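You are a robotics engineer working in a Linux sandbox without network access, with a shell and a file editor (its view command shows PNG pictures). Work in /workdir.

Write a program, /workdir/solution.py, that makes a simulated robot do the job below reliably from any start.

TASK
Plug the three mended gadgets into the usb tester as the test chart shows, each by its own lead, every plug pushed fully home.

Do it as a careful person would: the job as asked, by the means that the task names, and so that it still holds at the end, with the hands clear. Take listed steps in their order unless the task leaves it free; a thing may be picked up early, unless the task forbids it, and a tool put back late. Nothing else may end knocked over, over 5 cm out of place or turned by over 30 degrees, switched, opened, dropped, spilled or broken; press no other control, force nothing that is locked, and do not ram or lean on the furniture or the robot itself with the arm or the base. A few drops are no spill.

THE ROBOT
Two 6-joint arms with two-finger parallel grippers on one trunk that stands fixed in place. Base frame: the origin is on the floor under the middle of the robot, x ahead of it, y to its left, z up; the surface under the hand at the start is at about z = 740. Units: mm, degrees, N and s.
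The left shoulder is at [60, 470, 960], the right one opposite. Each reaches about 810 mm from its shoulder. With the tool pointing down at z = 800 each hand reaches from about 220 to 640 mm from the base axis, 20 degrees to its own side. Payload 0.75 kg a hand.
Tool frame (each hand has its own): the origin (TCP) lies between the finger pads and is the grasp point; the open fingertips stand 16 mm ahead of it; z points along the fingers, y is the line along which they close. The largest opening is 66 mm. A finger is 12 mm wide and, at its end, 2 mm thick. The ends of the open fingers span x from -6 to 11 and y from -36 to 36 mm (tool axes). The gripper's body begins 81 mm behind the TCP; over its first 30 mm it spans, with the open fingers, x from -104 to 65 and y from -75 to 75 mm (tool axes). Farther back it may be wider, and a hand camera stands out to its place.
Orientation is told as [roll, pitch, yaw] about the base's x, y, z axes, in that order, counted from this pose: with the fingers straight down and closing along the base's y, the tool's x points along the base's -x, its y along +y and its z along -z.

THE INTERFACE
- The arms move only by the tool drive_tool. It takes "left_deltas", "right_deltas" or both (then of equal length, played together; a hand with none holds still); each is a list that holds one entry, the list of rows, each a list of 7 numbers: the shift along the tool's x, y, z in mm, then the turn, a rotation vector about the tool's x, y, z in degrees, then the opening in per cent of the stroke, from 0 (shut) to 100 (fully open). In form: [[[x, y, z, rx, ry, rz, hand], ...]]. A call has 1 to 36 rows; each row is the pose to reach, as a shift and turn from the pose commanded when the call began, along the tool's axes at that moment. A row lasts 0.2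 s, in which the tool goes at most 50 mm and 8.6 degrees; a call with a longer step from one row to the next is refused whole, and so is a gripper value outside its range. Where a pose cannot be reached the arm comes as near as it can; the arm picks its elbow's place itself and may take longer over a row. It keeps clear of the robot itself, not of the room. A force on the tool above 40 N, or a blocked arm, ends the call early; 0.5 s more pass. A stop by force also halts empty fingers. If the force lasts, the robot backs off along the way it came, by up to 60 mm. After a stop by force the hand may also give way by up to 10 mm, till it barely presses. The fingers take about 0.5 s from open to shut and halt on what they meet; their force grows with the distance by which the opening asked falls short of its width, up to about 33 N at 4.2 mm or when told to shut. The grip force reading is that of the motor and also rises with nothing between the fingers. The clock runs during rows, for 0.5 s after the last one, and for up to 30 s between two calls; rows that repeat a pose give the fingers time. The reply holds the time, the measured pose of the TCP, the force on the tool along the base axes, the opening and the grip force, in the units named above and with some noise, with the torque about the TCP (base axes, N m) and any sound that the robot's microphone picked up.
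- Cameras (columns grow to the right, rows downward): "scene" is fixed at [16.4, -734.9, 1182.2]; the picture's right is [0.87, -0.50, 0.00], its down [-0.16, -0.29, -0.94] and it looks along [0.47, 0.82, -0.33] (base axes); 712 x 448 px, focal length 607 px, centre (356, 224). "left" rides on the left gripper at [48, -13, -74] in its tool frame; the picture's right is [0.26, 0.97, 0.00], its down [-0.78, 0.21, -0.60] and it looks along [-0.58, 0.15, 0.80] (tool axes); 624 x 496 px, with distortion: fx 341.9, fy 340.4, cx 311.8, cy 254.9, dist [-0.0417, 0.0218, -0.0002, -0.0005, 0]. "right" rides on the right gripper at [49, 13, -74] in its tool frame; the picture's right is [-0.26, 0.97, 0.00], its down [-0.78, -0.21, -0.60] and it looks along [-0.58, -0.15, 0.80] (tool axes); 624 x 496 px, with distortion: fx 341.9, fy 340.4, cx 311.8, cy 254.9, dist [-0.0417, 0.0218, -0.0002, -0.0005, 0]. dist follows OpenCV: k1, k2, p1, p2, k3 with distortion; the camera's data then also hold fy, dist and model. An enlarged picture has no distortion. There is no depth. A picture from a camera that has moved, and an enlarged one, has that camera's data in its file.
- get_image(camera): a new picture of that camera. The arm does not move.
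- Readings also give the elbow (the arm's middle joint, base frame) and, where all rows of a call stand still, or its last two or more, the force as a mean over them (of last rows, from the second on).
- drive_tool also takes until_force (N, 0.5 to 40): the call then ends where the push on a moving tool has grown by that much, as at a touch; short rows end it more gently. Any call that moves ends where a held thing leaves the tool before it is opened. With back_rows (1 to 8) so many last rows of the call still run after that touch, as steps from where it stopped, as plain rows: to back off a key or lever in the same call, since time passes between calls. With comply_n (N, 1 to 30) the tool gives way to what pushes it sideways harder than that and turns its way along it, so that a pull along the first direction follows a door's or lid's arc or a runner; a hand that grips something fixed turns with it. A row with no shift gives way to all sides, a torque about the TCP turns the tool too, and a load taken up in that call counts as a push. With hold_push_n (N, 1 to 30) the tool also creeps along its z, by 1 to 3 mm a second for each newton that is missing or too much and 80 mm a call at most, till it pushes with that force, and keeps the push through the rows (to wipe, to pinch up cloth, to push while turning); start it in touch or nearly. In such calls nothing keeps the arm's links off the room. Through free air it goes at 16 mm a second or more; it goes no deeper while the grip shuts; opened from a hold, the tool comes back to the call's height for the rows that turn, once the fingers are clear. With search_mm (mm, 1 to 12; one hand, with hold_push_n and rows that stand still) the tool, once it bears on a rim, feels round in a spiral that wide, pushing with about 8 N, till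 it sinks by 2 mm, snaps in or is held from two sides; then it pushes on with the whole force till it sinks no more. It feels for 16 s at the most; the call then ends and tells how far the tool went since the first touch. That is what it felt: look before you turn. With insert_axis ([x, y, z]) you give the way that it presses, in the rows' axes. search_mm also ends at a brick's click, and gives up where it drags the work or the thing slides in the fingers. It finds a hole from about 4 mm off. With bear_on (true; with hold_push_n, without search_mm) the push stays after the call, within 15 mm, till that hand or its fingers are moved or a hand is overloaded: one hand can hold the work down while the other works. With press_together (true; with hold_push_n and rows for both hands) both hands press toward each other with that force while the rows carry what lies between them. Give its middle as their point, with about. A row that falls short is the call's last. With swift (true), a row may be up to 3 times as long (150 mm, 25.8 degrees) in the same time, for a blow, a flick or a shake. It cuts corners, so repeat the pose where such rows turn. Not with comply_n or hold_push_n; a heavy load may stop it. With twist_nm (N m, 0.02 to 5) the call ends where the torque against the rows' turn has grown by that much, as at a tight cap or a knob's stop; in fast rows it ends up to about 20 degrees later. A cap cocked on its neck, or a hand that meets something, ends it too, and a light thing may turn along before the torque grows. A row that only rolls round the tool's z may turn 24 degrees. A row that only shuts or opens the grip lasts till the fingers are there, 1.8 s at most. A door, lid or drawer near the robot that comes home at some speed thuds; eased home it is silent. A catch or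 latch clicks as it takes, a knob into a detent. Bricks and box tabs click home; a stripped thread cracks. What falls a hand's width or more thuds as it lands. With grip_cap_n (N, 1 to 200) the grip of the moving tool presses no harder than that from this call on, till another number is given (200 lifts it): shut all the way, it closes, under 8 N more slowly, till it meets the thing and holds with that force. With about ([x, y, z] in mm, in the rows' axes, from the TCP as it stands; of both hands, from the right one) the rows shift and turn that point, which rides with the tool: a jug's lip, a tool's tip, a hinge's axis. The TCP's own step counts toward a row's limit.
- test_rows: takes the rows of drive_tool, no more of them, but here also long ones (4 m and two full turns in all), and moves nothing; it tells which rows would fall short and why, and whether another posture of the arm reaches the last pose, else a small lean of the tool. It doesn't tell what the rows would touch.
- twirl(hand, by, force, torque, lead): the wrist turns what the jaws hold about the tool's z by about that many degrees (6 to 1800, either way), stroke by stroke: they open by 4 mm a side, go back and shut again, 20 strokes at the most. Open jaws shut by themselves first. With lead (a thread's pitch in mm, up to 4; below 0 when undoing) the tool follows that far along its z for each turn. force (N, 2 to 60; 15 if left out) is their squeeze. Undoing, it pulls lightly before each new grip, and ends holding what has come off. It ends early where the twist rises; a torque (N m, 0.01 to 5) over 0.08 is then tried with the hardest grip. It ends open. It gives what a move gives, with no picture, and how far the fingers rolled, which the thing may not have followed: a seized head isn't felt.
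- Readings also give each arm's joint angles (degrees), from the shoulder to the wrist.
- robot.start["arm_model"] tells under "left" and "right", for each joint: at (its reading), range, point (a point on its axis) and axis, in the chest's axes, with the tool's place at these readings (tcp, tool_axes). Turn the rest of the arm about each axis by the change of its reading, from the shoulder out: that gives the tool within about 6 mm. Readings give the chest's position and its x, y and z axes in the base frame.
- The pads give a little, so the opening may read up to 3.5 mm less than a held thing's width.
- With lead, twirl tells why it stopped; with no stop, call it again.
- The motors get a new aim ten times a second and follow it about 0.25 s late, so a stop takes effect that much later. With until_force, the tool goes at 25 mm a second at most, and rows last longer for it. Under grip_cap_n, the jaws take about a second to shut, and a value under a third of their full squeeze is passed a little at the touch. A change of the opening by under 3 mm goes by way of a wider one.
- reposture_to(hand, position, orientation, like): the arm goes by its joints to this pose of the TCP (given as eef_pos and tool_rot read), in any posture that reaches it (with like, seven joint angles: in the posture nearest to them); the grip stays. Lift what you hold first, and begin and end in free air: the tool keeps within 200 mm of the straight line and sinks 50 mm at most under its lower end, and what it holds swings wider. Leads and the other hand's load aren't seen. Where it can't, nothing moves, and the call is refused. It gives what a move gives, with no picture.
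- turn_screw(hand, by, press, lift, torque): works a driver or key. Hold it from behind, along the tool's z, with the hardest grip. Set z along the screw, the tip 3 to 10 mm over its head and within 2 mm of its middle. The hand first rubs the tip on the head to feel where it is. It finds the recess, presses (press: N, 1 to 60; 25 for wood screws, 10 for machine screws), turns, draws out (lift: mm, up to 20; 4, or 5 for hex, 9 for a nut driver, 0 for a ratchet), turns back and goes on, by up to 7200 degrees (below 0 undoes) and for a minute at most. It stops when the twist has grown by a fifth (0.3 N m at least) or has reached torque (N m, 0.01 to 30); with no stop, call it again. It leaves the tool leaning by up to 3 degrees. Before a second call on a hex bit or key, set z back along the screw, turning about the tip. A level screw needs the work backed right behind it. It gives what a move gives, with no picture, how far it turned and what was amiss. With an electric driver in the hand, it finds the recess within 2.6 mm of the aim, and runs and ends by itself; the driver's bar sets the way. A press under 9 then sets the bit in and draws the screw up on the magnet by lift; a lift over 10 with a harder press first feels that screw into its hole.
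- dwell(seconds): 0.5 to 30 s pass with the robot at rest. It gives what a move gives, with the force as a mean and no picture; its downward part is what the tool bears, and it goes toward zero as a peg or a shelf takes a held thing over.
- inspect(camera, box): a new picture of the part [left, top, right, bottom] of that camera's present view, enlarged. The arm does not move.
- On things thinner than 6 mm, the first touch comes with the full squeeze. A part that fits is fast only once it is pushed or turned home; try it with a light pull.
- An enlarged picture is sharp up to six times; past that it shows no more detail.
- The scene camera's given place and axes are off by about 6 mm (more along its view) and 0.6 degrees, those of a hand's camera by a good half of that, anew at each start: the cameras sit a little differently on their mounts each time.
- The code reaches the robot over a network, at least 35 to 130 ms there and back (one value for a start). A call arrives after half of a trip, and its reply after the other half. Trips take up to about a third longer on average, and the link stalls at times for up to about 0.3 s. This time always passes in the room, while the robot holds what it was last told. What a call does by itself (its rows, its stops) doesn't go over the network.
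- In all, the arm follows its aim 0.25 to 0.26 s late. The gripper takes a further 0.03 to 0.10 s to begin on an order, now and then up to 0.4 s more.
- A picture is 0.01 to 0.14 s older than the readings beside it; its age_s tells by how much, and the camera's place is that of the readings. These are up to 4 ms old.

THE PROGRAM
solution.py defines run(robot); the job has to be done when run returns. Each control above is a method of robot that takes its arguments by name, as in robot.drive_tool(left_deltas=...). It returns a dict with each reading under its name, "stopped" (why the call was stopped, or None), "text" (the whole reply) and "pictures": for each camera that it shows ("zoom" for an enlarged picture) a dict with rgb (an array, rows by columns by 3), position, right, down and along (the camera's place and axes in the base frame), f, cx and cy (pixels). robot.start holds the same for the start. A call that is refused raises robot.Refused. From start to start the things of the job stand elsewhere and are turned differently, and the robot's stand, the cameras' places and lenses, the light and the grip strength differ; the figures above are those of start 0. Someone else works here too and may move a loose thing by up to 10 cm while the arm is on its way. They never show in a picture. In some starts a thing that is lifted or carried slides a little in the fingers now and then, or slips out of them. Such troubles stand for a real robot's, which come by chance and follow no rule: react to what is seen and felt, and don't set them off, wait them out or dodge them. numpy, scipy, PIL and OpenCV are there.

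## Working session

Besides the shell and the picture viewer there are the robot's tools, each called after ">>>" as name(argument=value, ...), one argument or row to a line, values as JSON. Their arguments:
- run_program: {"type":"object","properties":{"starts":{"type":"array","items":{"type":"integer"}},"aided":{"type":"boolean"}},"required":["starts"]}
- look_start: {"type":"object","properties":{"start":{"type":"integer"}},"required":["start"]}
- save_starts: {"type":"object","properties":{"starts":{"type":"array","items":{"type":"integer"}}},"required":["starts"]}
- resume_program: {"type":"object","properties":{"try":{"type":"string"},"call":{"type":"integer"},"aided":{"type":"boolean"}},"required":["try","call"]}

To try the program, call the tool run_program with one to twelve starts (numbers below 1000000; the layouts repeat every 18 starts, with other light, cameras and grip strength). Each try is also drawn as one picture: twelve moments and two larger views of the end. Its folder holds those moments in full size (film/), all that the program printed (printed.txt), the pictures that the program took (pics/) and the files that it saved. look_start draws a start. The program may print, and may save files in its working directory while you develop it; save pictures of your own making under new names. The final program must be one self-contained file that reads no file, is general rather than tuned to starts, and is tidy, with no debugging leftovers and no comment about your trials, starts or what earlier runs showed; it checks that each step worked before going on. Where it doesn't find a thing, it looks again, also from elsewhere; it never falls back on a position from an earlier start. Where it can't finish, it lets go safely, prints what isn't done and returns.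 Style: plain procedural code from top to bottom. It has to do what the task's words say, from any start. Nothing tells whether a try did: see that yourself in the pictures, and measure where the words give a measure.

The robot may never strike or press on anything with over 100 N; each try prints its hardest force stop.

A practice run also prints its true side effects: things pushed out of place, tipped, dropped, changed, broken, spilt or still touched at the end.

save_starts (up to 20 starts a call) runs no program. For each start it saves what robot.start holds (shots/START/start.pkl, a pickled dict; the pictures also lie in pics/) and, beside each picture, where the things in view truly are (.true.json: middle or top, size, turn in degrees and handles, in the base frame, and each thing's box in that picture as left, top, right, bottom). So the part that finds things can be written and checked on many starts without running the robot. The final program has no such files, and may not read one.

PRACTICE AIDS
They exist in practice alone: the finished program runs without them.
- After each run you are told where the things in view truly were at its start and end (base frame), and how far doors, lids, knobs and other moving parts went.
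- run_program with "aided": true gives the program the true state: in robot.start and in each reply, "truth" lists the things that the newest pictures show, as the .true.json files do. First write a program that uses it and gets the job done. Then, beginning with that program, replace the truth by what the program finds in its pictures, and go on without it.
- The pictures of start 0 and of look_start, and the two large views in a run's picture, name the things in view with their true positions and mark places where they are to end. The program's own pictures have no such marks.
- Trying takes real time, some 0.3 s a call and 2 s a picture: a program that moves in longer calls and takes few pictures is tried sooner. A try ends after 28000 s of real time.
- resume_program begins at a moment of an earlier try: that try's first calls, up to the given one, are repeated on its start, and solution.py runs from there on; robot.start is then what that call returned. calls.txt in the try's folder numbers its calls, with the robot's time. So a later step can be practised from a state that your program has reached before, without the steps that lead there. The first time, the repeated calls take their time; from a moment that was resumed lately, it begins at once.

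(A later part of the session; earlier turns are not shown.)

```bash
cd /workdir && cat solution.py | sed -n 1,420p
```

```text
"""Plugs the three gadgets into the usb tester.

Lengths are in mm, angles in degrees, poses are 4x4 matrices. The board frame has its origin in the middle of the
work board's top, x toward the devices, y to the left and z up. A plug's frame has x toward its metal tip.
The arms' readings are too coarse for a socket, so each hand is placed by fitting a model of the board to its camera.
"""
import cv2
import numpy as np
from numpy.linalg import inv, norm
from scipy.spatial.transform import Rotation

RANDOM = np.random.default_rng(0)
TABLE_Z, HALF_BOARD, GRID = 740, (169.5, 277.6), 49.6
HANDS, SIDE = ('left', 'right'), {'left': 1, 'right': -1}
BOARD, WOOD, DARK, LIGHT, BLUE, ORANGE, OTHER = range(7)
OUTLINE, RIDGE, STEP = range(3)

# Devices: middle y, half width, depth, height, corner radius, material. All their fronts lie in one plane.
DEVICES = {'tester': (62.05, 84.8, 80, 69.5, 2.5, DARK), 'night light': (228.2, 35.1, 70, 45.9, 4, WOOD),
           'zapper': (-104.9, 39, 80, 62, 10, LIGHT), 'battery': (-225.9, 37.4, 80, 51.5, 4, BLUE)}
FRONT, SOCKET_Z = 55, 33.5
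# Sockets: device, y, kind of plug.
SOCKETS = {'port A': ('tester', 114.3, 'usb'), 'port B': ('tester', 62.05, 'usb'), 'port C': ('tester', 9.8, 'usb'),
           'night light': ('night light', 228.2, 'small'), 'zapper': ('zapper', -104.9, 'round'),
           'battery': ('battery', -225.9, 'small')}
HOLES = {'usb': (6.6, 2.78), 'small': (4.76, 1.71), 'round': (3.2, 3.2)}
# Plugs: the body's width and height; the metal tip's length, width and height, and its length up to its chamfer.
PLUGS = {'usb': (16, 11, 9, 12, 4.5, 7), 'small': (13, 10, 6, 8.3, 2.5, 5.3), 'round': (12, 12, 10, 5.5, 5.5, 7.6)}
HALF_BODY, CORNER, SLEEVE = 14, 2.05, (3.57, 2.57, 10)
# The opening round a plug, its height when carried, the wrist's reach, a device's play in its cleats, the push (N).
OPEN, CARRY_Z, LONGEST_REACH, PLAY, HARDEST_PUSH = 34, 62, 590, 1.25, 33
COLOURS = {'black': DARK, 'orange': ORANGE, 'white': LIGHT}
# The test chart: each lead's colour, its gadget and its port.
CHART = {'black': ('zapper', 'port B'), 'orange': ('battery', 'port C'), 'white': ('night light', 'port A')}
ENDS = [(colour, socket) for colour, sockets in CHART.items() for socket in sockets]


# ---------------------------------------------------------------- geometry

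def pose(rotation=np.eye(3), position=(0, 0, 0)):
    T = np.eye(4)
    T[:3, :3], T[:3, 3] = rotation, position
    return T


def shift(x=0, y=0, z=0):
    return pose(position=(x, y, z))


def turn(roll=0, pitch=0, yaw=0):
    return pose(Rotation.from_euler('xyz', [roll, pitch, yaw], degrees=True).as_matrix())


def twist(d):
    return pose(Rotation.from_rotvec(d[3:], degrees=True).as_matrix(), d[:3])


def untwist(T):
    return np.r_[T[:3, 3], Rotation.from_matrix(T[:3, :3]).as_rotvec(degrees=True)]


def difference(A, B):
    """The shift and the turn that lead from B to A, along the axes that both are given in."""
    return np.r_[A[:3, 3] - B[:3, 3], untwist(A @ inv(B))[3:]]


def apply(T, points):
    return np.asarray(points, float) @ T[:3, :3].T + T[:3, 3]


def unit(a):
    return a / np.maximum(norm(a, axis=-1, keepdims=True), 1e-9)


def heading(T):
    return np.degrees(np.arctan2(T[1, 0], T[0, 0]))


DOWN = turn(pitch=180)


# ---------------------------------------------------------------- pictures

def make_view(picture):
    """A picture without distortion, with its camera's pose as read and maps of what its pixels may show."""
    rgb, f = picture['rgb'], picture['f']
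    centre = np.array([picture['cx'], picture['cy']]) - 0.5
    if 'dist' in picture:
        lens, plain = (np.array([[f, 0, centre[0]], [0, fy, centre[1]], [0, 0, 1]]) for fy in (picture['fy'], f))
        maps = cv2.initUndistortRectifyMap(lens, np.array(picture['dist'], float), None, plain, rgb.shape[1::-1],
                                           cv2.CV_32FC1)
        rgb = cv2.remap(rgb, *maps, cv2.INTER_CUBIC, borderMode=cv2.BORDER_REPLICATE)
    rgb = rgb.astype(np.float32)
    axes = Rotation.from_matrix(np.c_[picture['right'], picture['down'], picture['along']]).as_matrix()
    return {'rgb': rgb, 'f': f, 'centre': centre, 'camera': pose(axes, picture['position']),
            'log': cv2.GaussianBlur(np.log(rgb + 12), (0, 0), 0.7), 'materials': materials(rgb),
            'free': np.ones(rgb.shape[:2], np.float32)}


def project(view, points):
    return view['centre'] + view['f'] * points[..., :2] / np.maximum(points[..., 2:], 1)


def rays(view, pixels):
    return np.c_[(pixels - view['centre']) / view['f'], np.ones(len(pixels))]


def sample(image, pixels, border=cv2.BORDER_CONSTANT):
    shape = pixels.shape[:-1]
    grid = pixels.astype(np.float32).reshape(-1, shape[-1], 2)
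    return cv2.remap(image, grid, None, cv2.INTER_LINEAR, borderMode=border).reshape(shape + image.shape[2:])


def ramp(x, low, high):
    return np.clip((x - low) / (high - low), 0, 1)


def materials(rgb):
    """How well each pixel fits each material. The brown board sets the colour balance and the brightness."""
    soft = cv2.GaussianBlur(rgb, (0, 0), 1)
    log = np.log(soft + 4)
    red, yellow, light = log[..., 0] - log[..., 1], log[..., 1] - log[..., 2], soft.mean(2) / 90
    brown = (red > 0.25) & (red < 0.62) & (yellow > 0) & (yellow < 0.35) & (light > 0.35)
    if brown.sum() > 500:
        red, yellow = red - np.median(red[brown]) + 0.43, yellow - np.median(yellow[brown]) + 0.16
        light = light / np.median(light[brown])

    def near(red0, yellow0, red_spread, yellow_spread):
        return np.exp(-((red - red0) / red_spread) ** 4 - ((yellow - yellow0) / yellow_spread) ** 4)

    lit = ramp(light, 0.35, 0.5)
    board = near(0.43, 0.15, 0.17, 0.17) * lit
    dark = ramp(light, 1.2, 0.85) * ramp(abs(red), 0.35, 0.25) * ramp(yellow, 0.35, 0.25)
    return np.dstack([board, near(0.24, 0.52, 0.2, 0.25) * lit, dark, near(0, 0.03, 0.17, 0.2) * ramp(light, 0.9, 1.2),
                      ramp(red, -0.2, -0.35), ramp(red, 0.3, 0.42) * ramp(yellow, 0.32, 0.44) * lit,
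                      (1 - board) / 2]).astype(np.float32)


# ---------------------------------------------------------------- models
# An edge is a table with a row for each point on it: the point, the step to the next one, two normals, a radius, the
# kind and the material. An OUTLINE is a rounded corner between the faces with those normals and shows where it is
# the silhouette. A RIDGE is a thin light line and a STEP a rise in brightness along the second normal, both in a
# face with the first normal.

def line(start, end, normal, second, kind, material, radius=0, pitch=1.0):
    start, span = np.array(start, float), np.subtract(end, start)
    count = max(2, int(norm(span) / pitch))
    part = (np.arange(count) + 0.5) / count
    return np.c_[start + np.outer(part, span), np.tile(np.r_[span / count, normal, second], (count, 1)),
                 np.interp(part, [0, 1], np.broadcast_to(radius, 2)), np.tile([kind, material], (count, 1))]


def block(low, high, radius, material, axes=(0, 1, 2), pitch=1.0):
    """The outlines of a rounded block that run along the given axes."""
    core, axis, edges = np.array([np.add(low, radius), np.subtract(high, radius)]), np.eye(3), []
    for k in axes:
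        i, j = (k + 1) % 3, (k + 2) % 3
        for a, b in np.ndindex(2, 2):
            corner = core[a, i] * axis[i] + core[b, j] * axis[j]
            edges.append(line(corner + core[0, k] * axis[k], corner + core[1, k] * axis[k], (2 * a - 1) * axis[i],
                              (2 * b - 1) * axis[j], OUTLINE, material, radius, pitch))
    return np.vstack(edges)


def hole_edges(kind):
    """The rim of a socket, in the frame of a plug whose tip touches it."""
    width, height = HOLES[kind]
    if kind == 'round':
        outward = [np.array([0, np.cos(a), np.sin(a)]) for a in np.arange(16) * np.pi / 8]
        sides = [(n * width, np.cross(n, [0.5, 0, 0]), n) for n in outward]
    else:
        sides = [((0, 0, s * height), (0, width - 0.7, 0), (0, 0, s)) for s in (-1, 1)]
        sides += [((0, s * width, 0), (0, 0, height - 0.7), (0, s, 0)) for s in (-1, 1)]
    return np.vstack([line(np.subtract(middle, half), np.add(middle, half), (-1, 0, 0), n, STEP, DARK, pitch=0.3)
                      for middle, half, n in sides])


def placed(edges, T):
    edges = edges.copy()
    edges[:, :12] = (edges[:, :12].reshape(-1, 4, 3) @ T[:3, :3].T).reshape(-1, 12)
    edges[:, :3] += T[:3, 3]
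    return edges


def board_model():
    """The board with its grid, its cleats and its devices: edges and solid blocks."""
    (a, b), up, blocks = HALF_BOARD, (0, 0, 1), []
    edges = [line((x, -b, 0), (x, b, 0), up, (1, 0, 0), RIDGE, BOARD, 0.3) for x in np.arange(-3, 4) * GRID - 5.9]
    edges += [line((-a, y, 0), (a, y, 0), up, (0, 1, 0), RIDGE, BOARD, 0.3) for y in np.arange(-5, 6) * GRID + 5]
    for start, end, (x, y) in (((-a, -b, 0), (-a, b, 0), (-0.02, 0)), ((-a, b, 0), (a, b, 0), (0, 0.02)),
                               ((-a, -b, 0), (a, -b, 0), (0, -0.02))):
        edges.append(line(start, end, (x, y, 1), (x, y, -1), OUTLINE, BOARD))
    for y, half, depth, height, radius, material in DEVICES.values():
        middle = FRONT + depth / 2
        blocks += [((FRONT, y - half, -radius), (FRONT + depth, y + half, height), radius, material),
                   ((FRONT - 8.6, y - 22.1, 0), (FRONT - 1.25, y + 22.1, 12), 1, WOOD),
                   ((middle - 22, y - half - 8.6, 0), (middle + 22, y - half - 1.25, 12), 1, WOOD),
                   ((middle - 22, y + half + 1.25, 0), (middle + 22, y + half + 8.6, 12), 1, WOOD)]
    edges += [block(*solid, axes=(2,) if solid[3] == LIGHT else (0, 1, 2)) for solid in blocks]
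    edges += [placed(hole_edges(kind), shift(FRONT, y, SOCKET_Z)) for _, y, kind in SOCKETS.values()]
    blocks += [((-a, -b, -12), (a, b, 0), 0, BOARD), ((55, -145, 90), (135, -65, 105), 0, LIGHT),
               ((66, 204, 50), (114, 252, 105), 0, LIGHT)]
    low, high, _, material = (np.array(column) for column in zip(*blocks))
    return {'edges': np.vstack(edges), 'low': low + 0.5, 'high': high - 0.5, 'material': material}


def plug_model(kind, material):
    """A plug's body, its sleeve and its metal tip: for each the points whose hull it is, and its material."""
    width, height, _, tip_width, tip_height, length = PLUGS[kind]
    about, up = np.meshgrid(np.radians(np.arange(0.1, 360, 10)), np.radians(np.arange(-89.9, 91, 15)))
    ball = np.c_[np.sin(up.ravel()), (np.cos(up) * np.cos(about)).ravel(), (np.cos(up) * np.sin(about)).ravel()]
    ring = np.c_[np.zeros(36), np.cos(about[0]), np.sin(about[0])]
    body = np.sign(ball) * (np.array([HALF_BODY, width / 2, height / 2]) - CORNER) + CORNER * ball
    sleeve = np.vstack([ring * SLEEVE[0] - [HALF_BODY, 0, 0], ring * SLEEVE[1] - [HALF_BODY + SLEEVE[2], 0, 0]])
    section = (ring if kind == 'round' else np.sign(ring)) * [0, tip_width / 2, tip_height / 2]
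    tip = np.vstack([section + [HALF_BODY, 0, 0], section + [HALF_BODY + length, 0, 0]])
    return {'parts': [(sleeve, material), (body, material), (tip, OTHER)]}


def finger_model(hand, gap):
    """The edges of the two fingertips in the tool frame."""
    edges = []
    corners = ([(12.2, 12.5, -10), (7.1, 0.2, 16.4), (-3.3, -0.1, 16.4), (-8.2, 0.9, -10)],
               [(12.3, 11.4, -10), (6.9, 0.3, 16.2), (-3.4, 0.2, 16.2), (-8.2, -0.1, -10)])
    for side, finger in zip((-SIDE[hand], SIDE[hand]), corners):
        outer, near, far, inner = (np.array(finger) + [0, gap / 2, 0]) * [1, side, 1]
        edges += [line(near + (outer - near) * 0.08, outer, (1, 0, -1), (0.3, side, 0.6), STEP, DARK),
                  line(0.8 * near + 0.2 * far, 0.2 * near + 0.8 * far, (0, -side, 0), (0, 0, 1), STEP, DARK, pitch=0.6),
                  line(far + (inner - far) * 0.08, inner, (0, -side, 0), (-1, 0, 0), STEP, DARK)]
    return {'edges': np.vstack(edges)}


def finger_mask(view, mount, gap, grow):
    """1 where the fingers don't hide the view."""
    free = np.ones(view['rgb'].shape[:2], np.uint8)
    parts = ([(7, 0, 16), (-3.4, 0, 16), (7, 1, 16), (-3.4, 1, 16), (18, 0, -42), (18, 24, -42), (-17, 0, -55),
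              (-17, 20, -55)],
             [(18, 0, -42), (18, 22, -42), (29, 0, -54), (29, 22, -54), (26, 0, -64), (26, 22, -64), (-17, 0, -55),
              (-17, 22, -55)])
    for side in (-1, 1):
        for part in parts:
            pixels = project(view, apply(inv(mount), (np.array(part) + [0, gap / 2, 0]) * [1, side, 1]))
            cv2.fillConvexPoly(free, cv2.convexHull(np.rint(pixels).astype(np.int32)), 0)
    return cv2.erode(free, np.ones((2 * grow + 1, 2 * grow + 1), np.uint8)).astype(np.float32)


WORK = board_model()


# ---------------------------------------------------------------- fitting a model to a picture

def cast(model, eye, directions):
    """How far each ray goes till it meets a block, and that block's number."""
    directions = np.where(abs(directions) < 1e-9, 1e-9, directions)[:, None]
    a, b = (model['low'] - eye) / directions, (model['high'] - eye) / directions
    near, far = np.minimum(a, b).max(2), np.maximum(a, b).min(2)
    distance = np.where((near < far) & (near > 0), near, np.inf)
    return distance.min(1), distance.argmin(1)


def search(score, spread, count, rounds):
    """The offset with the best score, by drawing offsets again and again round the best ones so far."""
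    mean, shape = np.zeros(len(spread)), np.diag(spread)
    for k in range(rounds):
        offsets = mean + RANDOM.standard_normal((count * (4 if k == 0 else 1), len(spread))) @ shape.T
        offsets[0] = mean
        best = offsets[np.argsort(-score(offsets))[:count // 10]]
        step, mean = best.mean(0) - mean, best.mean(0)
        shape = np.linalg.cholesky(1.2 * np.cov(best.T) + np.diag(0.03 * spread) ** 2 + 0.3 * np.outer(step, step))
    return mean


def moved(offsets, points):
    """The points as each of the offsets (a shift and a rotation vector) would move them."""
    rotations = Rotation.from_rotvec(offsets[:, 3:], degrees=True).as_matrix()
    return points @ rotations.transpose(0, 2, 1) + offsets[:, None, :3]


def visible_edges(view, model, X, spacing):
    """Edge points in view, about spacing pixels apart: the points, their pixels, outward normals there, their rows."""
    edges, eye = model['edges'], inv(X)[:3, 3]
    points, step, first, second = (edges[:, k:k + 3] for k in (0, 3, 6, 9))
    outline = edges[:, 13] == OUTLINE
    outward = unit(np.cross(step, points - eye))
    outward *= np.where((outward * (second + first * outline[:, None])).sum(1) < 0, -1, 1)[:, None]
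    facing = [(unit(eye - points) * normal).sum(1) for normal in (first, second)]
    shown = np.where(outline, facing[0] * facing[1] <= 0, facing[0] > 0.1)
    points = points + outward * (edges[:, 12] * outline)[:, None]
    pixels = project(view, apply(X, points))
    shown &= (apply(X, points)[:, 2] > 20) & (pixels > 3).all(1) & (pixels + 4 < view['free'].shape[::-1]).all(1)
    rows = np.flatnonzero(shown)
    along = project(view, apply(X, points[rows] + step[rows])) - pixels[rows]
    keep = np.diff(np.cumsum(np.minimum(norm(along, axis=1), spacing)) // spacing, prepend=0) > 0
    if 'low' in model:
        sight = points[rows[keep]] - eye
        keep[keep] = cast(model, eye, unit(sight))[0] > norm(sight, axis=1) - 0.5
    rows, normals = rows[keep], unit(along[keep])[:, ::-1] * [1, -1]
    ahead = project(view, apply(X, points[rows] + outward[rows])) - pixels[rows]
    return points[rows], pixels[rows], normals * np.sign((ahead * normals).sum(1))[:, None], edges[rows, 12:]


def visible_outlines(view, model, X, spacing):
    """The same for a model made of convex parts, each of which hides those listed after it."""
    found, hulls = [], []
    for corners, material in model['parts']:
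        hull = cv2.convexHull(project(view, apply(X, corners)).astype(np.float32), returnPoints=False)[:, 0]
        corners = corners[np.r_[hull, hull[0]]]
        outline = project(view, apply(X, corners))
        way = np.r_[0, np.cumsum(norm(np.diff(outline, axis=0), axis=1))]
        outward, places = unit(np.diff(outline, axis=0))[:, ::-1] * [1, -1], np.arange(0.1, way[-1], spacing)
        points = np.array([np.interp(places, way, column) for column in corners.T]).T
        pixels, normals = project(view, apply(X, points)), outward[np.searchsorted(way, places) - 1]
        shown = (pixels > 3).all(1) & (pixels + 4 < view['free'].shape[::-1]).all(1)
        for other, sides in hulls:
            shown &= ((pixels[:, None] - other) * sides).sum(2).max(1) > 2
        hulls.append((outline[:-1], outward))
        found.append(np.c_[points, pixels, normals, np.tile([0, OUTLINE, material], (len(points), 1))][shown])
    return np.split(np.vstack(found), [3, 5, 7], axis=1)


def saturate(x, half):
    return np.maximum(x, 0) ** 2 / (np.maximum(x, 0) ** 2 + half ** 2)


def edge_candidates(view, model, X, reach, spacing):
    """For each edge point in view the four places within reach along its normal that look most like it."""
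    points, pixels, normals, traits = (visible_outlines if 'parts' in model else visible_edges)(view, model, X, spacing)
    if len(points) < 6:
        return None
    kind, material, row, pad = traits[:, 1:2], traits[:, 2:].astype(int), np.arange(len(points))[:, None], 8
    steps = np.arange(-reach - pad, reach + pad + 1)
    path = pixels[:, None] + steps[:, None] * normals[:, None]
    aside = (normals[:, ::-1] * [1, -1] * np.where(kind == RIDGE, 0.3, 0.12) * spacing)[:, None]
    colour = sum(sample(view['log'], path + k * aside, cv2.BORDER_REPLICATE) for k in range(-2, 3)) / 5
    fits = sample(view['materials'], path)[row, np.arange(len(steps)), material]
    free, light = sample(view['free'], path) > 0.99, colour.mean(2)

    def at(profile, offset):
        return profile[row, np.arange(pad, len(steps) - pad) + offset]

    slope = at(colour, 1) - at(colour, -1)
    side = np.clip(np.rint(traits[:, 0] * view['f'] / apply(X, points)[:, 2] + 1.8), 2, pad).astype(int)[:, None]
    strength = np.select([kind == OUTLINE, kind == RIDGE],
                         [norm(slope, axis=2), at(light, 0) - (at(light, -side) + at(light, side)) / 2], slope.mean(2))
    ridge = at(light, 0) - np.maximum(at(light, -side), at(light, side))
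    on_board = np.minimum(at(fits, -side), at(fits, side)) * np.minimum(at(fits, -pad), at(fits, pad))
    worth = np.select([kind == OUTLINE, kind == RIDGE],
                      [saturate(strength, 0.12) * (0.15 + 0.85 * at(fits, -3)) * (1 - 0.6 * at(fits, 3)),
                       saturate(ridge, 0.008) * (1 - saturate(ridge, 0.15)) * on_board], saturate(strength, 0.1))
    free = at(free, -3) & at(free, 3)
    before, peak, after = strength[:, :-2], strength[:, 1:-1], strength[:, 2:]
    worth = (worth * free)[:, 1:-1] * ((peak > before) & (peak >= after))
    offsets = steps[pad + 1:-pad - 1] + 0.5 * (before - after) / np.minimum(before - 2 * peak + after, -1e-9)
    best = np.argsort(-worth, axis=1)[:, :4]
    worth, offsets = worth[row, best], np.where(worth[row, best] > 0, offsets[row, best], 0)
    use = free[:, reach] | (worth[:, 0] > 0.1)
    return (points[use], pixels[use], normals[use], offsets[use], worth[use]) if use.sum() >= 6 else None


def fit(view, model, guess, spread, pivot=None, reaches=(30, 8, 4), spacing=8, noise=1.5):
    """Moves a model (its pose in the camera's frame) till its edges lie on the picture's.

    It shifts along and turns about the pivot's axes, by about spread at most. Gives the pose, the share of the edge
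    points that were found and their count.
    """
    spread, pivot = np.array(spread, float), guess if pivot is None else pivot
    result = {'pose': guess, 'share': 0, 'count': 0}
    for reach in reaches:
        X = result['pose']
        found = edge_candidates(view, model, X, reach, spacing)
        if found is None:
            break
        points, pixels, normals, offsets, worth = found
        nudged = apply(pivot, moved(np.eye(6) * 0.01, apply(inv(pivot) @ X, points)))
        slopes = ((project(view, nudged) - pixels) * normals).sum(2).T / 0.01
        so_far, step, width = untwist(inv(pivot) @ X @ inv(guess) @ pivot), np.zeros(6), max(1, reach / 8)

        def score(steps):
            miss = ((steps @ slopes.T)[..., None] - offsets).astype(np.float32) / width
            return (worth / (1 + miss * miss)).max(2).sum(1) - noise * (((steps + so_far) / spread) ** 2).sum(1) / 2

        if reach > 10:
            step = search(score, spread, 200, 8)
        for tolerance in np.geomspace(width, 0.7, 8):
            miss = offsets - (slopes @ step)[:, None]
            weight = worth * np.exp(-0.5 * (miss / tolerance) ** 2)
            weight /= (weight.sum(1, keepdims=True) + 0.25) * noise ** 2
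            certainty = slopes.T @ (slopes * weight.sum(1)[:, None]) + np.diag(spread ** -2)
            step = step + np.linalg.solve(certainty, slopes.T @ (weight * miss).sum(1) - (step + so_far) / spread ** 2)
        hits = (worth * (abs(offsets - (slopes @ step)[:, None]) < 1.3)).max(1)
        result = {'pose': pivot @ twist(step) @ inv(pivot) @ X, 'share': hits.mean(), 'count': hits.sum()}
    return result


# ---------------------------------------------------------------- arms

JOINTS, WRIST = [0, 1, 3, 4, 5, 6], 200
# How far a joint stays behind its command: the middle and the half width of its friction.
SAG, FRICTION = np.array([0, -0.5, 0.35, 0, 0, 0]), np.array([0.2, 0.8, 0.5, 0.2, 0.1, 0.25])
# An arm's errors are those of its six joint readings and six of the board's pose: how large they may be at first, and
# how much they may change from one look to the next.
ERRORS = np.array([1, 0.4, 0.4, 3, 2, 2.5, 7, 7, 1, 0.15, 0.15, 0.4])
DRIFT = np.array([0.02, 0.02, 0.02, 0.02, 0.02, 0.02, 1, 1, 0.6, 0.1, 0.1, 0.1])
ARMS, WORLD = {}, {}


class Trouble(Exception):
    """A step didn't work."""


def forward(hand, angles):
    """The tool's pose at these joint angles, and how each of them shifts and turns the wrist."""
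    arm, T, axes = ARMS[hand], np.eye(4), []
    for point, axis, angle in zip(arm['points'], arm['axes'], angles - arm['zero']):
        axes.append((apply(T, point), T[:3, :3] @ axis))
        rotation = Rotation.from_rotvec(axis * angle, degrees=True).as_matrix()
        T = T @ pose(rotation, point - rotation @ point)
    T = T @ arm['tool']
    points, axes = np.swapaxes(axes, 0, 1)
    return T, np.c_[np.radians(np.cross(axes, apply(T, [0, 0, -WRIST]) - points)), axes].T
```

```bash
cd /workdir && sed -n 420,850p solution.py
```

```text
    return T, np.c_[np.radians(np.cross(axes, apply(T, [0, 0, -WRIST]) - points)), axes].T


def inverse(hand, goal, angles, steps=40, damping=0.02):
    """The joint angles for a pose, from those given on. They come as near as the joints' ranges allow."""
    weight, wrist = np.array([1, 1, 1, 4, 4, 4]), shift(z=-WRIST)
    for _ in range(steps):
        T, slopes = forward(hand, angles)
        slopes, miss = slopes * weight[:, None], difference(goal @ wrist, T @ wrist) * weight
        step = np.linalg.solve(slopes.T @ slopes + damping * np.eye(6), slopes.T @ miss)
        turned = (angles + step / max(1, abs(step).max() / 20) + 180) % 360 - 180
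        before, angles = angles, np.clip(turned, *ARMS[hand]['range'])
        if abs(angles - before).max() < 0.002:
            break
    return angles


def read_pose(reading, hand):
    return pose(position=reading[hand + '_eef_pos']) @ turn(*reading[hand + '_tool_rot']) @ DOWN


def take_reading(reading):
    for hand, arm in ARMS.items():
        arm['angles'] = inverse(hand, read_pose(reading, hand), np.array(reading[hand + '_joint angles'])[JOINTS])
        arm['gap'] = reading[hand + '_finger_gap']


def set_up_arms(start):
    chest = pose(np.array(start['chest axes']).T, start['chest position'])
    for hand in HANDS:
        model = start['arm_model'][hand]
        tool = pose(Rotation.from_matrix(np.array(model['tool_axes']).T).as_matrix(), model['tcp'])
        mount = inv(read_pose(start, hand)) @ make_view(start['pictures'][hand])['camera']
        ARMS[hand] = {'points': apply(chest, model['point'])[JOINTS], 'zero': np.array(model['at'])[JOINTS],
                      'axes': unit(np.array(model['axis'])[JOINTS] @ chest[:3, :3].T), 'tool': chest @ tool,
                      'range': np.array(model['range'])[JOINTS].T, 'command': read_pose(start, hand), 'opening': 66,
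                      'mount': mount, 'given mount': mount, 'mount share': 0}
    take_reading(start)


def tool_at(hand, angles, errors):
    return inv(WORLD['board'] @ twist(errors[6:])) @ forward(hand, angles + errors[:6])[0]


def where(hand):
    """The tool's pose in the board frame: the readings, corrected by what the hand's camera has seen."""
    return tool_at(hand, ARMS[hand]['angles'], ARMS[hand]['errors'])


def correct(hand, seen):
    """Changes an arm's errors, by a Kalman step, so that they put the tool where it was seen."""
    arm = ARMS[hand]
    errors, doubt = arm['errors'], arm['doubt'] + np.diag(DRIFT ** 2)
    for _ in range(2):
        T = tool_at(hand, arm['angles'], errors)
        slopes = np.array([difference(tool_at(hand, arm['angles'], errors + d), T) for d in np.eye(12) / 100]).T * 100
        gain = doubt @ slopes.T @ inv(slopes @ doubt @ slopes.T + 0.0005 * np.eye(6))
        errors = arm['errors'] + gain @ (difference(seen, T) + slopes @ (errors - arm['errors']))
    arm.update(errors=errors, doubt=doubt - gain @ slopes @ doubt, seen=True)


def angles_for(hand, goal, near):
    """What the joints have to read for the tool to be at this pose in the board frame."""
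    joints, board = np.split(ARMS[hand]['errors'], 2)
    return inverse(hand, WORLD['board'] @ twist(board) @ goal, near + joints) - joints


def posture(hand, goal):
    """The same for an arm that first puts its wrist in place with the tool hanging down, and then turns the tool."""
    hanging = shift(*apply(goal, [0, 0, -WRIST]) - [0, 0, WRIST]) @ DOWN
    return angles_for(hand, goal, angles_for(hand, hanging, ARMS[hand]['zero']))


def wrist_distance(hand, goal):
    return norm(apply(WORLD['board'] @ goal, [0, 0, -WRIST]) - ARMS[hand]['points'][1])


def drive(robot, hand, commands, opening=None, speed=35, rest=0):
    """Commands the tool through these poses (base frame) in straight lines. Gives the last reading.

    It also listens: a plug snaps as it latches in its socket and pops as it comes loose.
    """
    arm, path = ARMS[hand], [ARMS[hand]['command']]
    arm['opening'] = arm['opening'] if opening is None else opening
    for goal in commands:
        begin = path[-1]
        way = untwist(inv(begin) @ goal)
        count = int(max(norm(way[:3]) / speed, norm(way[3:]) / min(8, speed / 3))) + 1
        path += [begin @ twist(way * (k + 1) / count) for k in range(count)]
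    path = path[1:] + [path[-1]] * rest
    for first in range(0, len(path), 36):
        part = path[first:first + 36]
        rows = [untwist(inv(arm['command']) @ T).tolist() + [min(100.0, arm['opening'] / 0.66)] for T in part]
        reading = robot.drive_tool(**{hand + '_deltas': [rows]})
        take_reading(reading)
        heard = str(reading.get('heard'))
        WORLD['snapped'] |= 'snap' in heard
        WORLD['latched'] += heard.count('snap') - heard.count('pop')
        arm['command'] = read_pose(reading, hand) if reading['stopped'] else part[-1]
        if reading['stopped']:
            raise Trouble(f"the {hand} arm was {reading['stopped']}")
    return reading


def move(robot, hand, goals, opening=None, speed=35, rest=0):
    """Moves the tool through these poses (board frame), commanding each joint beyond its goal by its friction.

    A wide turn goes in parts, so that the wrist stays bent one way and rolls the way round that its range allows.
    """
    arm, commands = ARMS[hand], []
    angles = arm['angles']
    for goal in goals:
        before, angles = angles, angles_for(hand, goal, angles)
        if angles[4] < 0 < before[4]:
            angles = posture(hand, goal)
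        ahead = SAG + FRICTION * np.clip((angles - before) / 0.2, -1, 1)
        first, last = (forward(hand, end + ahead)[0][:3, 3] for end in (before, angles))
        for part in np.linspace(0, 1, 2 + int(abs(angles - before)[3:].max() // 70)):
            rotation = forward(hand, before + part * (angles - before) + ahead)[0][:3, :3]
            commands.append(pose(rotation, first + part * (last - first)))
    reading = drive(robot, hand, commands, opening, speed, rest)
    miss = difference(where(hand), goals[-1])
    if norm(miss[:3]) > 15 or norm(miss[3:]) > 5:
        arm['command'] = forward(hand, arm['angles'] + ahead)[0]
    return reading


def approach(robot, hand, goal, run_up, bias, speed):
    """Moves to a pose from run_up away, aiming off by a bias. Coming the same way, the joints stick the same way."""
    aim = goal.copy()
    aim[:3, :3], aim[:3, 3] = twist(bias)[:3, :3] @ goal[:3, :3], goal[:3, 3] + bias[:3]
    return move(robot, hand, [shift(*run_up) @ aim, aim], speed=speed, rest=3)


def grip(robot, hand, opening):
    return drive(robot, hand, [], opening, rest=4)


def relax(robot, hand):
    """Takes the load off an arm that presses on something."""
    drive(robot, hand, [forward(hand, ARMS[hand]['angles'] + SAG)[0]], speed=6, rest=1)


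# ---------------------------------------------------------------- finding the board

def on_plane(view, camera, pixels, height):
    """Where these pixels' rays meet a level plane, for a camera with this pose."""
    directions = rays(view, pixels) @ camera[:3, :3].T
    return camera[:3, 3] + directions * (height - camera[2, 3]) / np.minimum(directions[:, 2:], -1e-3)


def match_colours(view, X, spread, pivot):
    """Moves the board (its pose in the camera's frame) in the pivot's axes till its parts lie on their colours."""
    size, camera = np.array(view['free'].shape[::-1]), inv(X)
    pixels = RANDOM.uniform(-80, size + 80, (4000, 2))
    directions = rays(view, pixels) @ camera[:3, :3].T
    distance, hit = cast(WORK, camera[:3, 3], directions)
    solid = np.isfinite(distance)
    points, material = on_plane(view, camera, pixels, -12), np.where(solid, WORK['material'][hit], OTHER)
    points[solid] = camera[:3, 3] + directions[solid] * distance[solid, None]
    near = solid | ((abs(points[:, 0] + 55) < 175) & (abs(points[:, 1]) < 340))
    points, material = apply(inv(pivot) @ X, points[near]), material[near]
    weight = (np.bincount(material, minlength=7)[material] + 30.0) ** -0.5
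    maps = view['materials'] - 0.4
    maps[..., OTHER] = 2 * view['materials'][..., OTHER] - 0.4
    maps = np.pad(cv2.GaussianBlur(maps * view['free'][..., None], (0, 0), 4), ((1, 1), (1, 1), (0, 0)))

    def score(offsets):
        spots = np.clip(np.rint(project(view, apply(pivot, moved(offsets, points)))).astype(int) + 1, 0, size + 1)
        return maps[spots[..., 1], spots[..., 0], material] @ weight / weight.sum() \
            - 0.002 * ((offsets / spread) ** 2).sum(1)

    return pivot @ twist(search(score, np.array(spread, float), 200, 9)) @ inv(pivot) @ X


def board_from_afar(view):
    """The board's pose in the base frame, with nothing known of it before; or None."""
    pixels = np.argwhere(view['materials'][..., BOARD] > 0.7)[:, ::-1]
    points = on_plane(view, view['camera'], pixels, TABLE_Z + 12)
    points = points[(abs(points[:, 0] - 450) < 350) & (abs(points[:, 1]) < 600)]
    if len(points) < 500:
        return None
    guess, best = inv(view['camera']) @ pose(position=np.median(points, 0) + [60, 0, 0]), {'count': -1}
    for attempt in range(4):
        X = match_colours(view, guess, [50, 70, 3, 0.3, 0.3, 4 + 4 * attempt], guess)
        X = match_colours(view, X, [15, 15, 3, 0.3, 0.3, 2], X)
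        found = fit(view, WORK, X, [10, 10, 5, 0.6, 0.6, 1.5], reaches=(16, 8, 4), spacing=5)
        best = max(best, found, key=lambda f: f['count'])
        if best['share'] > 0.3:
            break
    T = view['camera'] @ best['pose']
    return pose(position=[*T[:2, 3], TABLE_Z + 12]) @ turn(yaw=heading(T)) if best['share'] > 0.2 else None


def hand_view(hand, picture):
    """A hand camera's view with the fingers masked. Takes over the arm's pose that came with the picture."""
    arm, view = ARMS[hand], make_view(picture)
    view['free'] = finger_mask(view, arm['mount'], arm['gap'], 8 if arm['mount share'] else 25)
    arm['angles'] = inverse(hand, view['camera'] @ inv(arm['given mount']), arm['angles'])
    return view


def locate_hand(hand, view, doubt=1):
    """Fits the board to a hand camera's view and corrects that arm's readings by it. Tells whether it fitted.

    The grid repeats itself, so a fit counts for less the farther it puts the tool from where it was thought to be.
    """
    arm, thought = ARMS[hand], where(hand)
    guess, wrist = inv(thought @ arm['mount']), inv(arm['mount']) @ shift(z=-WRIST)
    spread, far = np.array([2, 2, 2, 0.8, 0.8, 0.8]), doubt * (25 if arm['seen'] else 60)

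    def jump(found):
        return norm(difference(inv(arm['mount'] @ found['pose']), thought)[:3]) / far

    best = fit(view, WORK, guess, spread * 1.5, wrist, (32, 12, 4))
    for attempt in range(5):
        if best['share'] > 0.42 and jump(best) < 0.6 and (attempt > 1 or arm['seen']):
            break
        X = guess if attempt % 2 else match_colours(view, guess, spread * [6, 6, 4, 3, 3, 3] * doubt, wrist)
        best = max(best, fit(view, WORK, X, spread * 3, wrist, (60, 24, 8, 4)),
                   key=lambda found: found['count'] / (1 + jump(found) ** 2))
    if best['share'] < 0.22 or best['count'] < 40 or jump(best) > 1:
        return False
    view['board'] = best['pose']
    correct(hand, inv(arm['mount'] @ best['pose']))
    return True


def take_picture(robot, camera):
    return robot.get_image(camera=camera)['pictures'][camera]


def find_board(picture):
    """Finds the board in a picture taken from afar. Tells whether it lies elsewhere than known so far."""
    found = board_from_afar(make_view(picture))
    if found is None or 'board' in WORLD and norm(difference(found, WORLD['board']) * [1, 1, 1, 5, 5, 5]) < 20:
        return False
    WORLD['board'] = found
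    for arm in ARMS.values():
        arm.update(errors=np.zeros(12), doubt=np.diag(ERRORS ** 2), seen=False)
    return True


def look(robot, hand):
    """A view from the hand's camera with the board's pose in it."""
    for doubt in (1, 3, 1):
        view = hand_view(hand, take_picture(robot, hand))
        if locate_hand(hand, view, doubt):
            return view
        if doubt > 1 and not find_board(take_picture(robot, 'scene')):
            break
    raise Trouble(f"the {hand} camera doesn't make out the board")


def look_closely(robot, hand, view, points):
    """An enlarged view of the part of a hand camera's view round these points (board frame)."""
    arm, size = ARMS[hand], np.array(view['free'].shape[::-1])
    pixels = project(view, apply(view['board'], points))
    half = size / 2 * np.clip(((np.ptp(pixels, axis=0) + 40) / size).max(), 1 / 3, 1)
    middle = np.clip((pixels.min(0) + pixels.max(0)) / 2, half, size - half)
    box = np.r_[middle - half, middle + half].astype(int).tolist()
    close = make_view(robot.inspect(camera=hand, box=box)['pictures']['zoom'])
    before = where(hand)
    arm['angles'] = inverse(hand, close['camera'] @ inv(arm['given mount']), arm['angles'])
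    close['board'] = inv(where(hand) @ inv(before) @ inv(view['board']))
    return close


def calibrate_mount(hand, view):
    """Finds where the camera sits on the hand from the open fingertips, if they stand out clearly."""
    arm, whole = ARMS[hand], dict(view, free=np.ones_like(view['free']))
    found = max((fit(whole, finger_model(hand, arm['gap']), inv(arm['given mount']), [3, 3, 3, 0.02, 0.02, 0.02],
                     reaches=(40, 12, 4), spacing=3) for _ in range(3)), key=lambda f: f['count'])
    if found['share'] > max(0.55, arm['mount share']):
        arm['mount'], arm['mount share'] = inv(found['pose']), found['share']
        view['free'] = finger_mask(view, arm['mount'], arm['gap'], 8)
        locate_hand(hand, view)


# ---------------------------------------------------------------- finding the plugs

def colour_map(view, colour):
    """How well each pixel fits a lead's colour; 0 on the fingers and on the devices."""
    clear = view['free'].copy()
    for low, high, material in zip(WORK['low'], WORK['high'], WORK['material']):
        corners = apply(view['board'], [np.where(k, high + 1.5, low - 1.5) for k in np.ndindex(2, 2, 2)])
        if material not in (BOARD, WOOD) and corners[:, 2].min() > 5:
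            cv2.fillConvexPoly(clear, cv2.convexHull(np.rint(project(view, corners)).astype(np.int32)), 0)
    return view['materials'][..., COLOURS[colour]] * clear


def shape_scores(view, colours, kind, poses):
    """For plugs with these poses (board frame): how well the colour fills body and lead and ends beside them."""
    width, height, tip = PLUGS[kind][:3]
    y, z = width / 2, height / 2 - 1
    body = [(a, b, c) for a in (-12, -4, 4, 12) for b in (1.5 - y, 0, y - 1.5) for c in (-z, z)]
    lead = [(a, 0, -1) for a in (-17, -21, -25, -29, -33)]
    side = [(-19, 6.5), (-10, y + 1.7), (-3, y + 1.7), (3, y + 1.7), (10, y + 1.7), (16.5, y - 0.5), (tip + 18, 2)]
    beside = [(a, s * b, c) for c in (-z, z) for s in (-1, 1) for a, b in side]
    points = np.array(body + lead + beside) @ poses[:, :3, :3].transpose(0, 2, 1) + poses[:, None, :3, 3]
    inside, behind, outside = np.split(sample(colours, project(view, apply(view['board'], points))),
                                       [len(body), len(body) + len(lead)], axis=1)
    outside = outside.reshape(len(poses), 2, 2, len(side)).min(1).mean(2).max(1)
    return 0.75 * inside.mean(1) + 0.25 * behind.mean(1) - 0.75 * outside


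def best_plug(view, colour, colours, kind, poses):
    """Of plugs with these poses the one that the view shows best, fitted to its edges: a score and the pose."""
    scores = shape_scores(view, colours, kind, poses)
    if scores.max() < 0.3:
        return 0, None
    found = fit(view, plug_model(kind, COLOURS[colour]), view['board'] @ poses[scores.argmax()],
                [3, 2, 0.3, 0.7, 0.7, 6], reaches=(14, 4), spacing=3)
    P = inv(view['board']) @ found['pose']
    return (shape_scores(view, colours, kind, P[None])[0] + found['share']) / 2, P


def lying(kind, x, y, yaw):
    return shift(x, y, PLUGS[kind][1] / 2) @ turn(yaw=yaw)


def around(P, distances, angles):
    """The poses that lie these distances along and across P and are turned by these angles."""
    places = np.array([P @ shift(x, y) for x in distances for y in distances])
    return (places[:, None] @ [turn(yaw=angle) for angle in angles]).reshape(-1, 4, 4)


def plugs_in_view(view, colour, kinds):
    """The plugs of this colour that lie in the view: for each a score, its kind and its pose, the best first."""
    colours = colour_map(view, colour)
    x, y = np.mgrid[-175:52, -280:281]
    ground = apply(view['board'], np.dstack([x, y, np.full(x.shape, 5.5)]))
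    mask = (sample(colours, project(view, ground)) > 0.45) & (ground[..., 2] > 20) & (norm(ground, axis=2) < 420)
    mask = cv2.morphologyEx(mask.astype(np.uint8), cv2.MORPH_CLOSE, np.ones((3, 3)))
    wide = cv2.morphologyEx(mask, cv2.MORPH_OPEN, cv2.getStructuringElement(cv2.MORPH_ELLIPSE, (33, 33)))
    mask[(cv2.dilate(wide, np.ones((7, 7))) > 0) | (x < -HALF_BOARD[0]) | (abs(y) > HALF_BOARD[1])] = 0
    thickness = cv2.GaussianBlur(cv2.distanceTransform(np.pad(mask, 1), cv2.DIST_L2, 5)[1:-1, 1:-1], (0, 0), 1.5)
    found = []
    for _ in range(10):
        spot = np.unravel_index(thickness.argmax(), thickness.shape)
        if thickness[spot] < 3:
            break
        thickness[np.hypot(x - x[spot], y - y[spot]) < 16] = 0
        for kind in kinds:
            poses = around(lying(kind, x[spot], y[spot], 0), range(-6, 7, 3), range(0, 360, 10))
            score, P = best_plug(view, colour, colours, kind, poses)
            if score > 0.45:
                found.append((score, kind, P))
    found.sort(key=lambda plug: -plug[0])
    return [plug for k, plug in enumerate(found) if all(norm(plug[2][:2, 3] - P[:2, 3]) > 16 for _, _, P in found[:k])]


def held_plug(view, close, hand, colour, kind, held):
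    """The pose of the plug between the fingers in the tool frame, from its last known one; None if it isn't there."""
    camera, wide = inv(ARMS[hand]['mount']), [4, 0.8, 4, 0.5, 8, 0.7]
    whole, model = dict(view, free=np.ones_like(view['free'])), plug_model(kind, OTHER)
    rough = fit(whole, plug_model(kind, COLOURS[colour]), camera @ held, wide, reaches=(40, 12, 4), spacing=3)['pose']
    tries = [(camera @ held, [1.5, 0.6, 1.5, 0.5, 3, 0.7], 30), (camera @ held, wide, 70),
             (rough, [2, 0.6, 2, 0.5, 4, 0.7], 40)]
    found = max((fit(close, model, X, spread, reaches=(reach, 14, 5), spacing=5) for X, spread, reach in tries),
                key=lambda f: f['count'])
    return inv(camera) @ found['pose'] if found['share'] > 0.17 else None


def socket_in_view(close, socket):
    """The pose of an empty socket's mouth (board frame), or None. Its device has some play between the cleats."""
    mouth, hole = seat(socket) @ shift(HALF_BODY), {'edges': hole_edges(SOCKETS[socket][2])}
    found = max((fit(close, hole, close['board'] @ mouth, [1.2, 1.2, 0.2, 0.1, 0.1, 0.1], reaches=(reach, 12, 4),
                     spacing=3) for reach in (20, 40)), key=lambda f: f['count'])
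    return shift(*(inv(close['board']) @ found['pose'])[:3, 3]) if found['share'] > 0.6 else None


def plug_in_socket(view, colour, socket):
    """The pose of a plug of this colour that sticks in the socket, however deep; or None."""
    kind, colours = SOCKETS[socket][2], view['materials'][..., COLOURS[colour]] * view['free']
    poses = np.array([seat(socket) @ shift(HALF_BODY, y) @ turn(0, pitch, yaw) @ shift(x - HALF_BODY)
                      for x in range(2 - PLUGS[kind][2], 3) for y in (-1, 0, 1) for pitch in (0, -6)
                      for yaw in range(-8, 9, 4)])
    score, P = best_plug(view, colour, colours, kind, poses)
    return P if score > 0.45 else None


# ---------------------------------------------------------------- choosing a grasp

def grasp_on(kind, pitch, backward=False):
    """The tool's pose in the plug's frame: fingers on the body's sides, leaning back, their ends just off the board."""
    cos, sin = np.cos(np.radians(pitch)), np.sin(np.radians(pitch))
    place = shift(5.5 - 3.3 * cos - 16.4 * sin, 0, 1.5 + 16.4 * cos + max(7.1 * sin, -3.3 * sin) - PLUGS[kind][1] / 2)
    return turn(yaw=180 * backward) @ place @ turn(pitch=-pitch) @ DOWN


def seat(socket):
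    """The pose of a plug that is fully home."""
    return shift(FRONT - HALF_BODY, SOCKETS[socket][1], SOCKET_Z)


def hand_is_clear(T, gap, room):
    """Whether fingers, gripper body and camera stay off the devices and their cleats at this tool pose."""
    y = gap / 2
    finger = [(x, y + out * k, z) for x, out, z in ((7, 2, 16), (-3, 2, 16), (12, 12, -10), (-8, 12, -10),
                                                    (18, 20, -35), (-14, 20, -35), (29, 42, -60), (-18, 42, -60))
              for k in (0, 1)]
    body = [(x, y, -81) for x in (-104, -70, -35, 0, 35, 65) for y in (0, 25, 50, 75)] + [(82, 30, -66), (82, 0, -66)]
    points = apply(T, np.vstack([finger + body, np.array(finger + body) * [1, -1, 1]]))[:, None]
    inside = ((points > WORK['low'] - room) & (points < WORK['high'] + room)).all(2)
    return not inside[:, WORK['material'] != BOARD].any()


def strain(hand, T, gap, room=4):
    """How awkward a tool pose is for an arm: 0 if it is easy, infinite if it can't be taken."""
    arm, distance = ARMS[hand], wrist_distance(hand, T)
    if distance > LONGEST_REACH + 8 - 2 * room or not hand_is_clear(T, gap, room):
        return np.inf
    angles = posture(hand, T)
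    miss = difference(tool_at(hand, angles, arm['errors']), T)
    if norm(miss) > 1 or min(angles[4], *(angles - arm['range'][0]), *(arm['range'][1] - angles)) < room:
        return np.inf
    return max(0, distance - 545) / 10 + max(0, 20 - angles[4]) / 5


def direct_grasp(socket, P):
    """The hand and the grasp with which a plug that lies at P goes straight into its socket, or None."""
    kind, best = SOCKETS[socket][2], (np.inf, None)
    for hand in HANDS:
        for pitch in (30, 35, 25, 40, 20):
            G = grasp_on(kind, pitch)
            cost = abs(pitch - 30) / 6 + strain(hand, seat(socket) @ G, PLUGS[kind][0])
            if cost < best[0]:
                best = min(best, (cost + strain(hand, P @ G, OPEN) / 2, (hand, G)), key=lambda option: option[0])
    return best[1]
```

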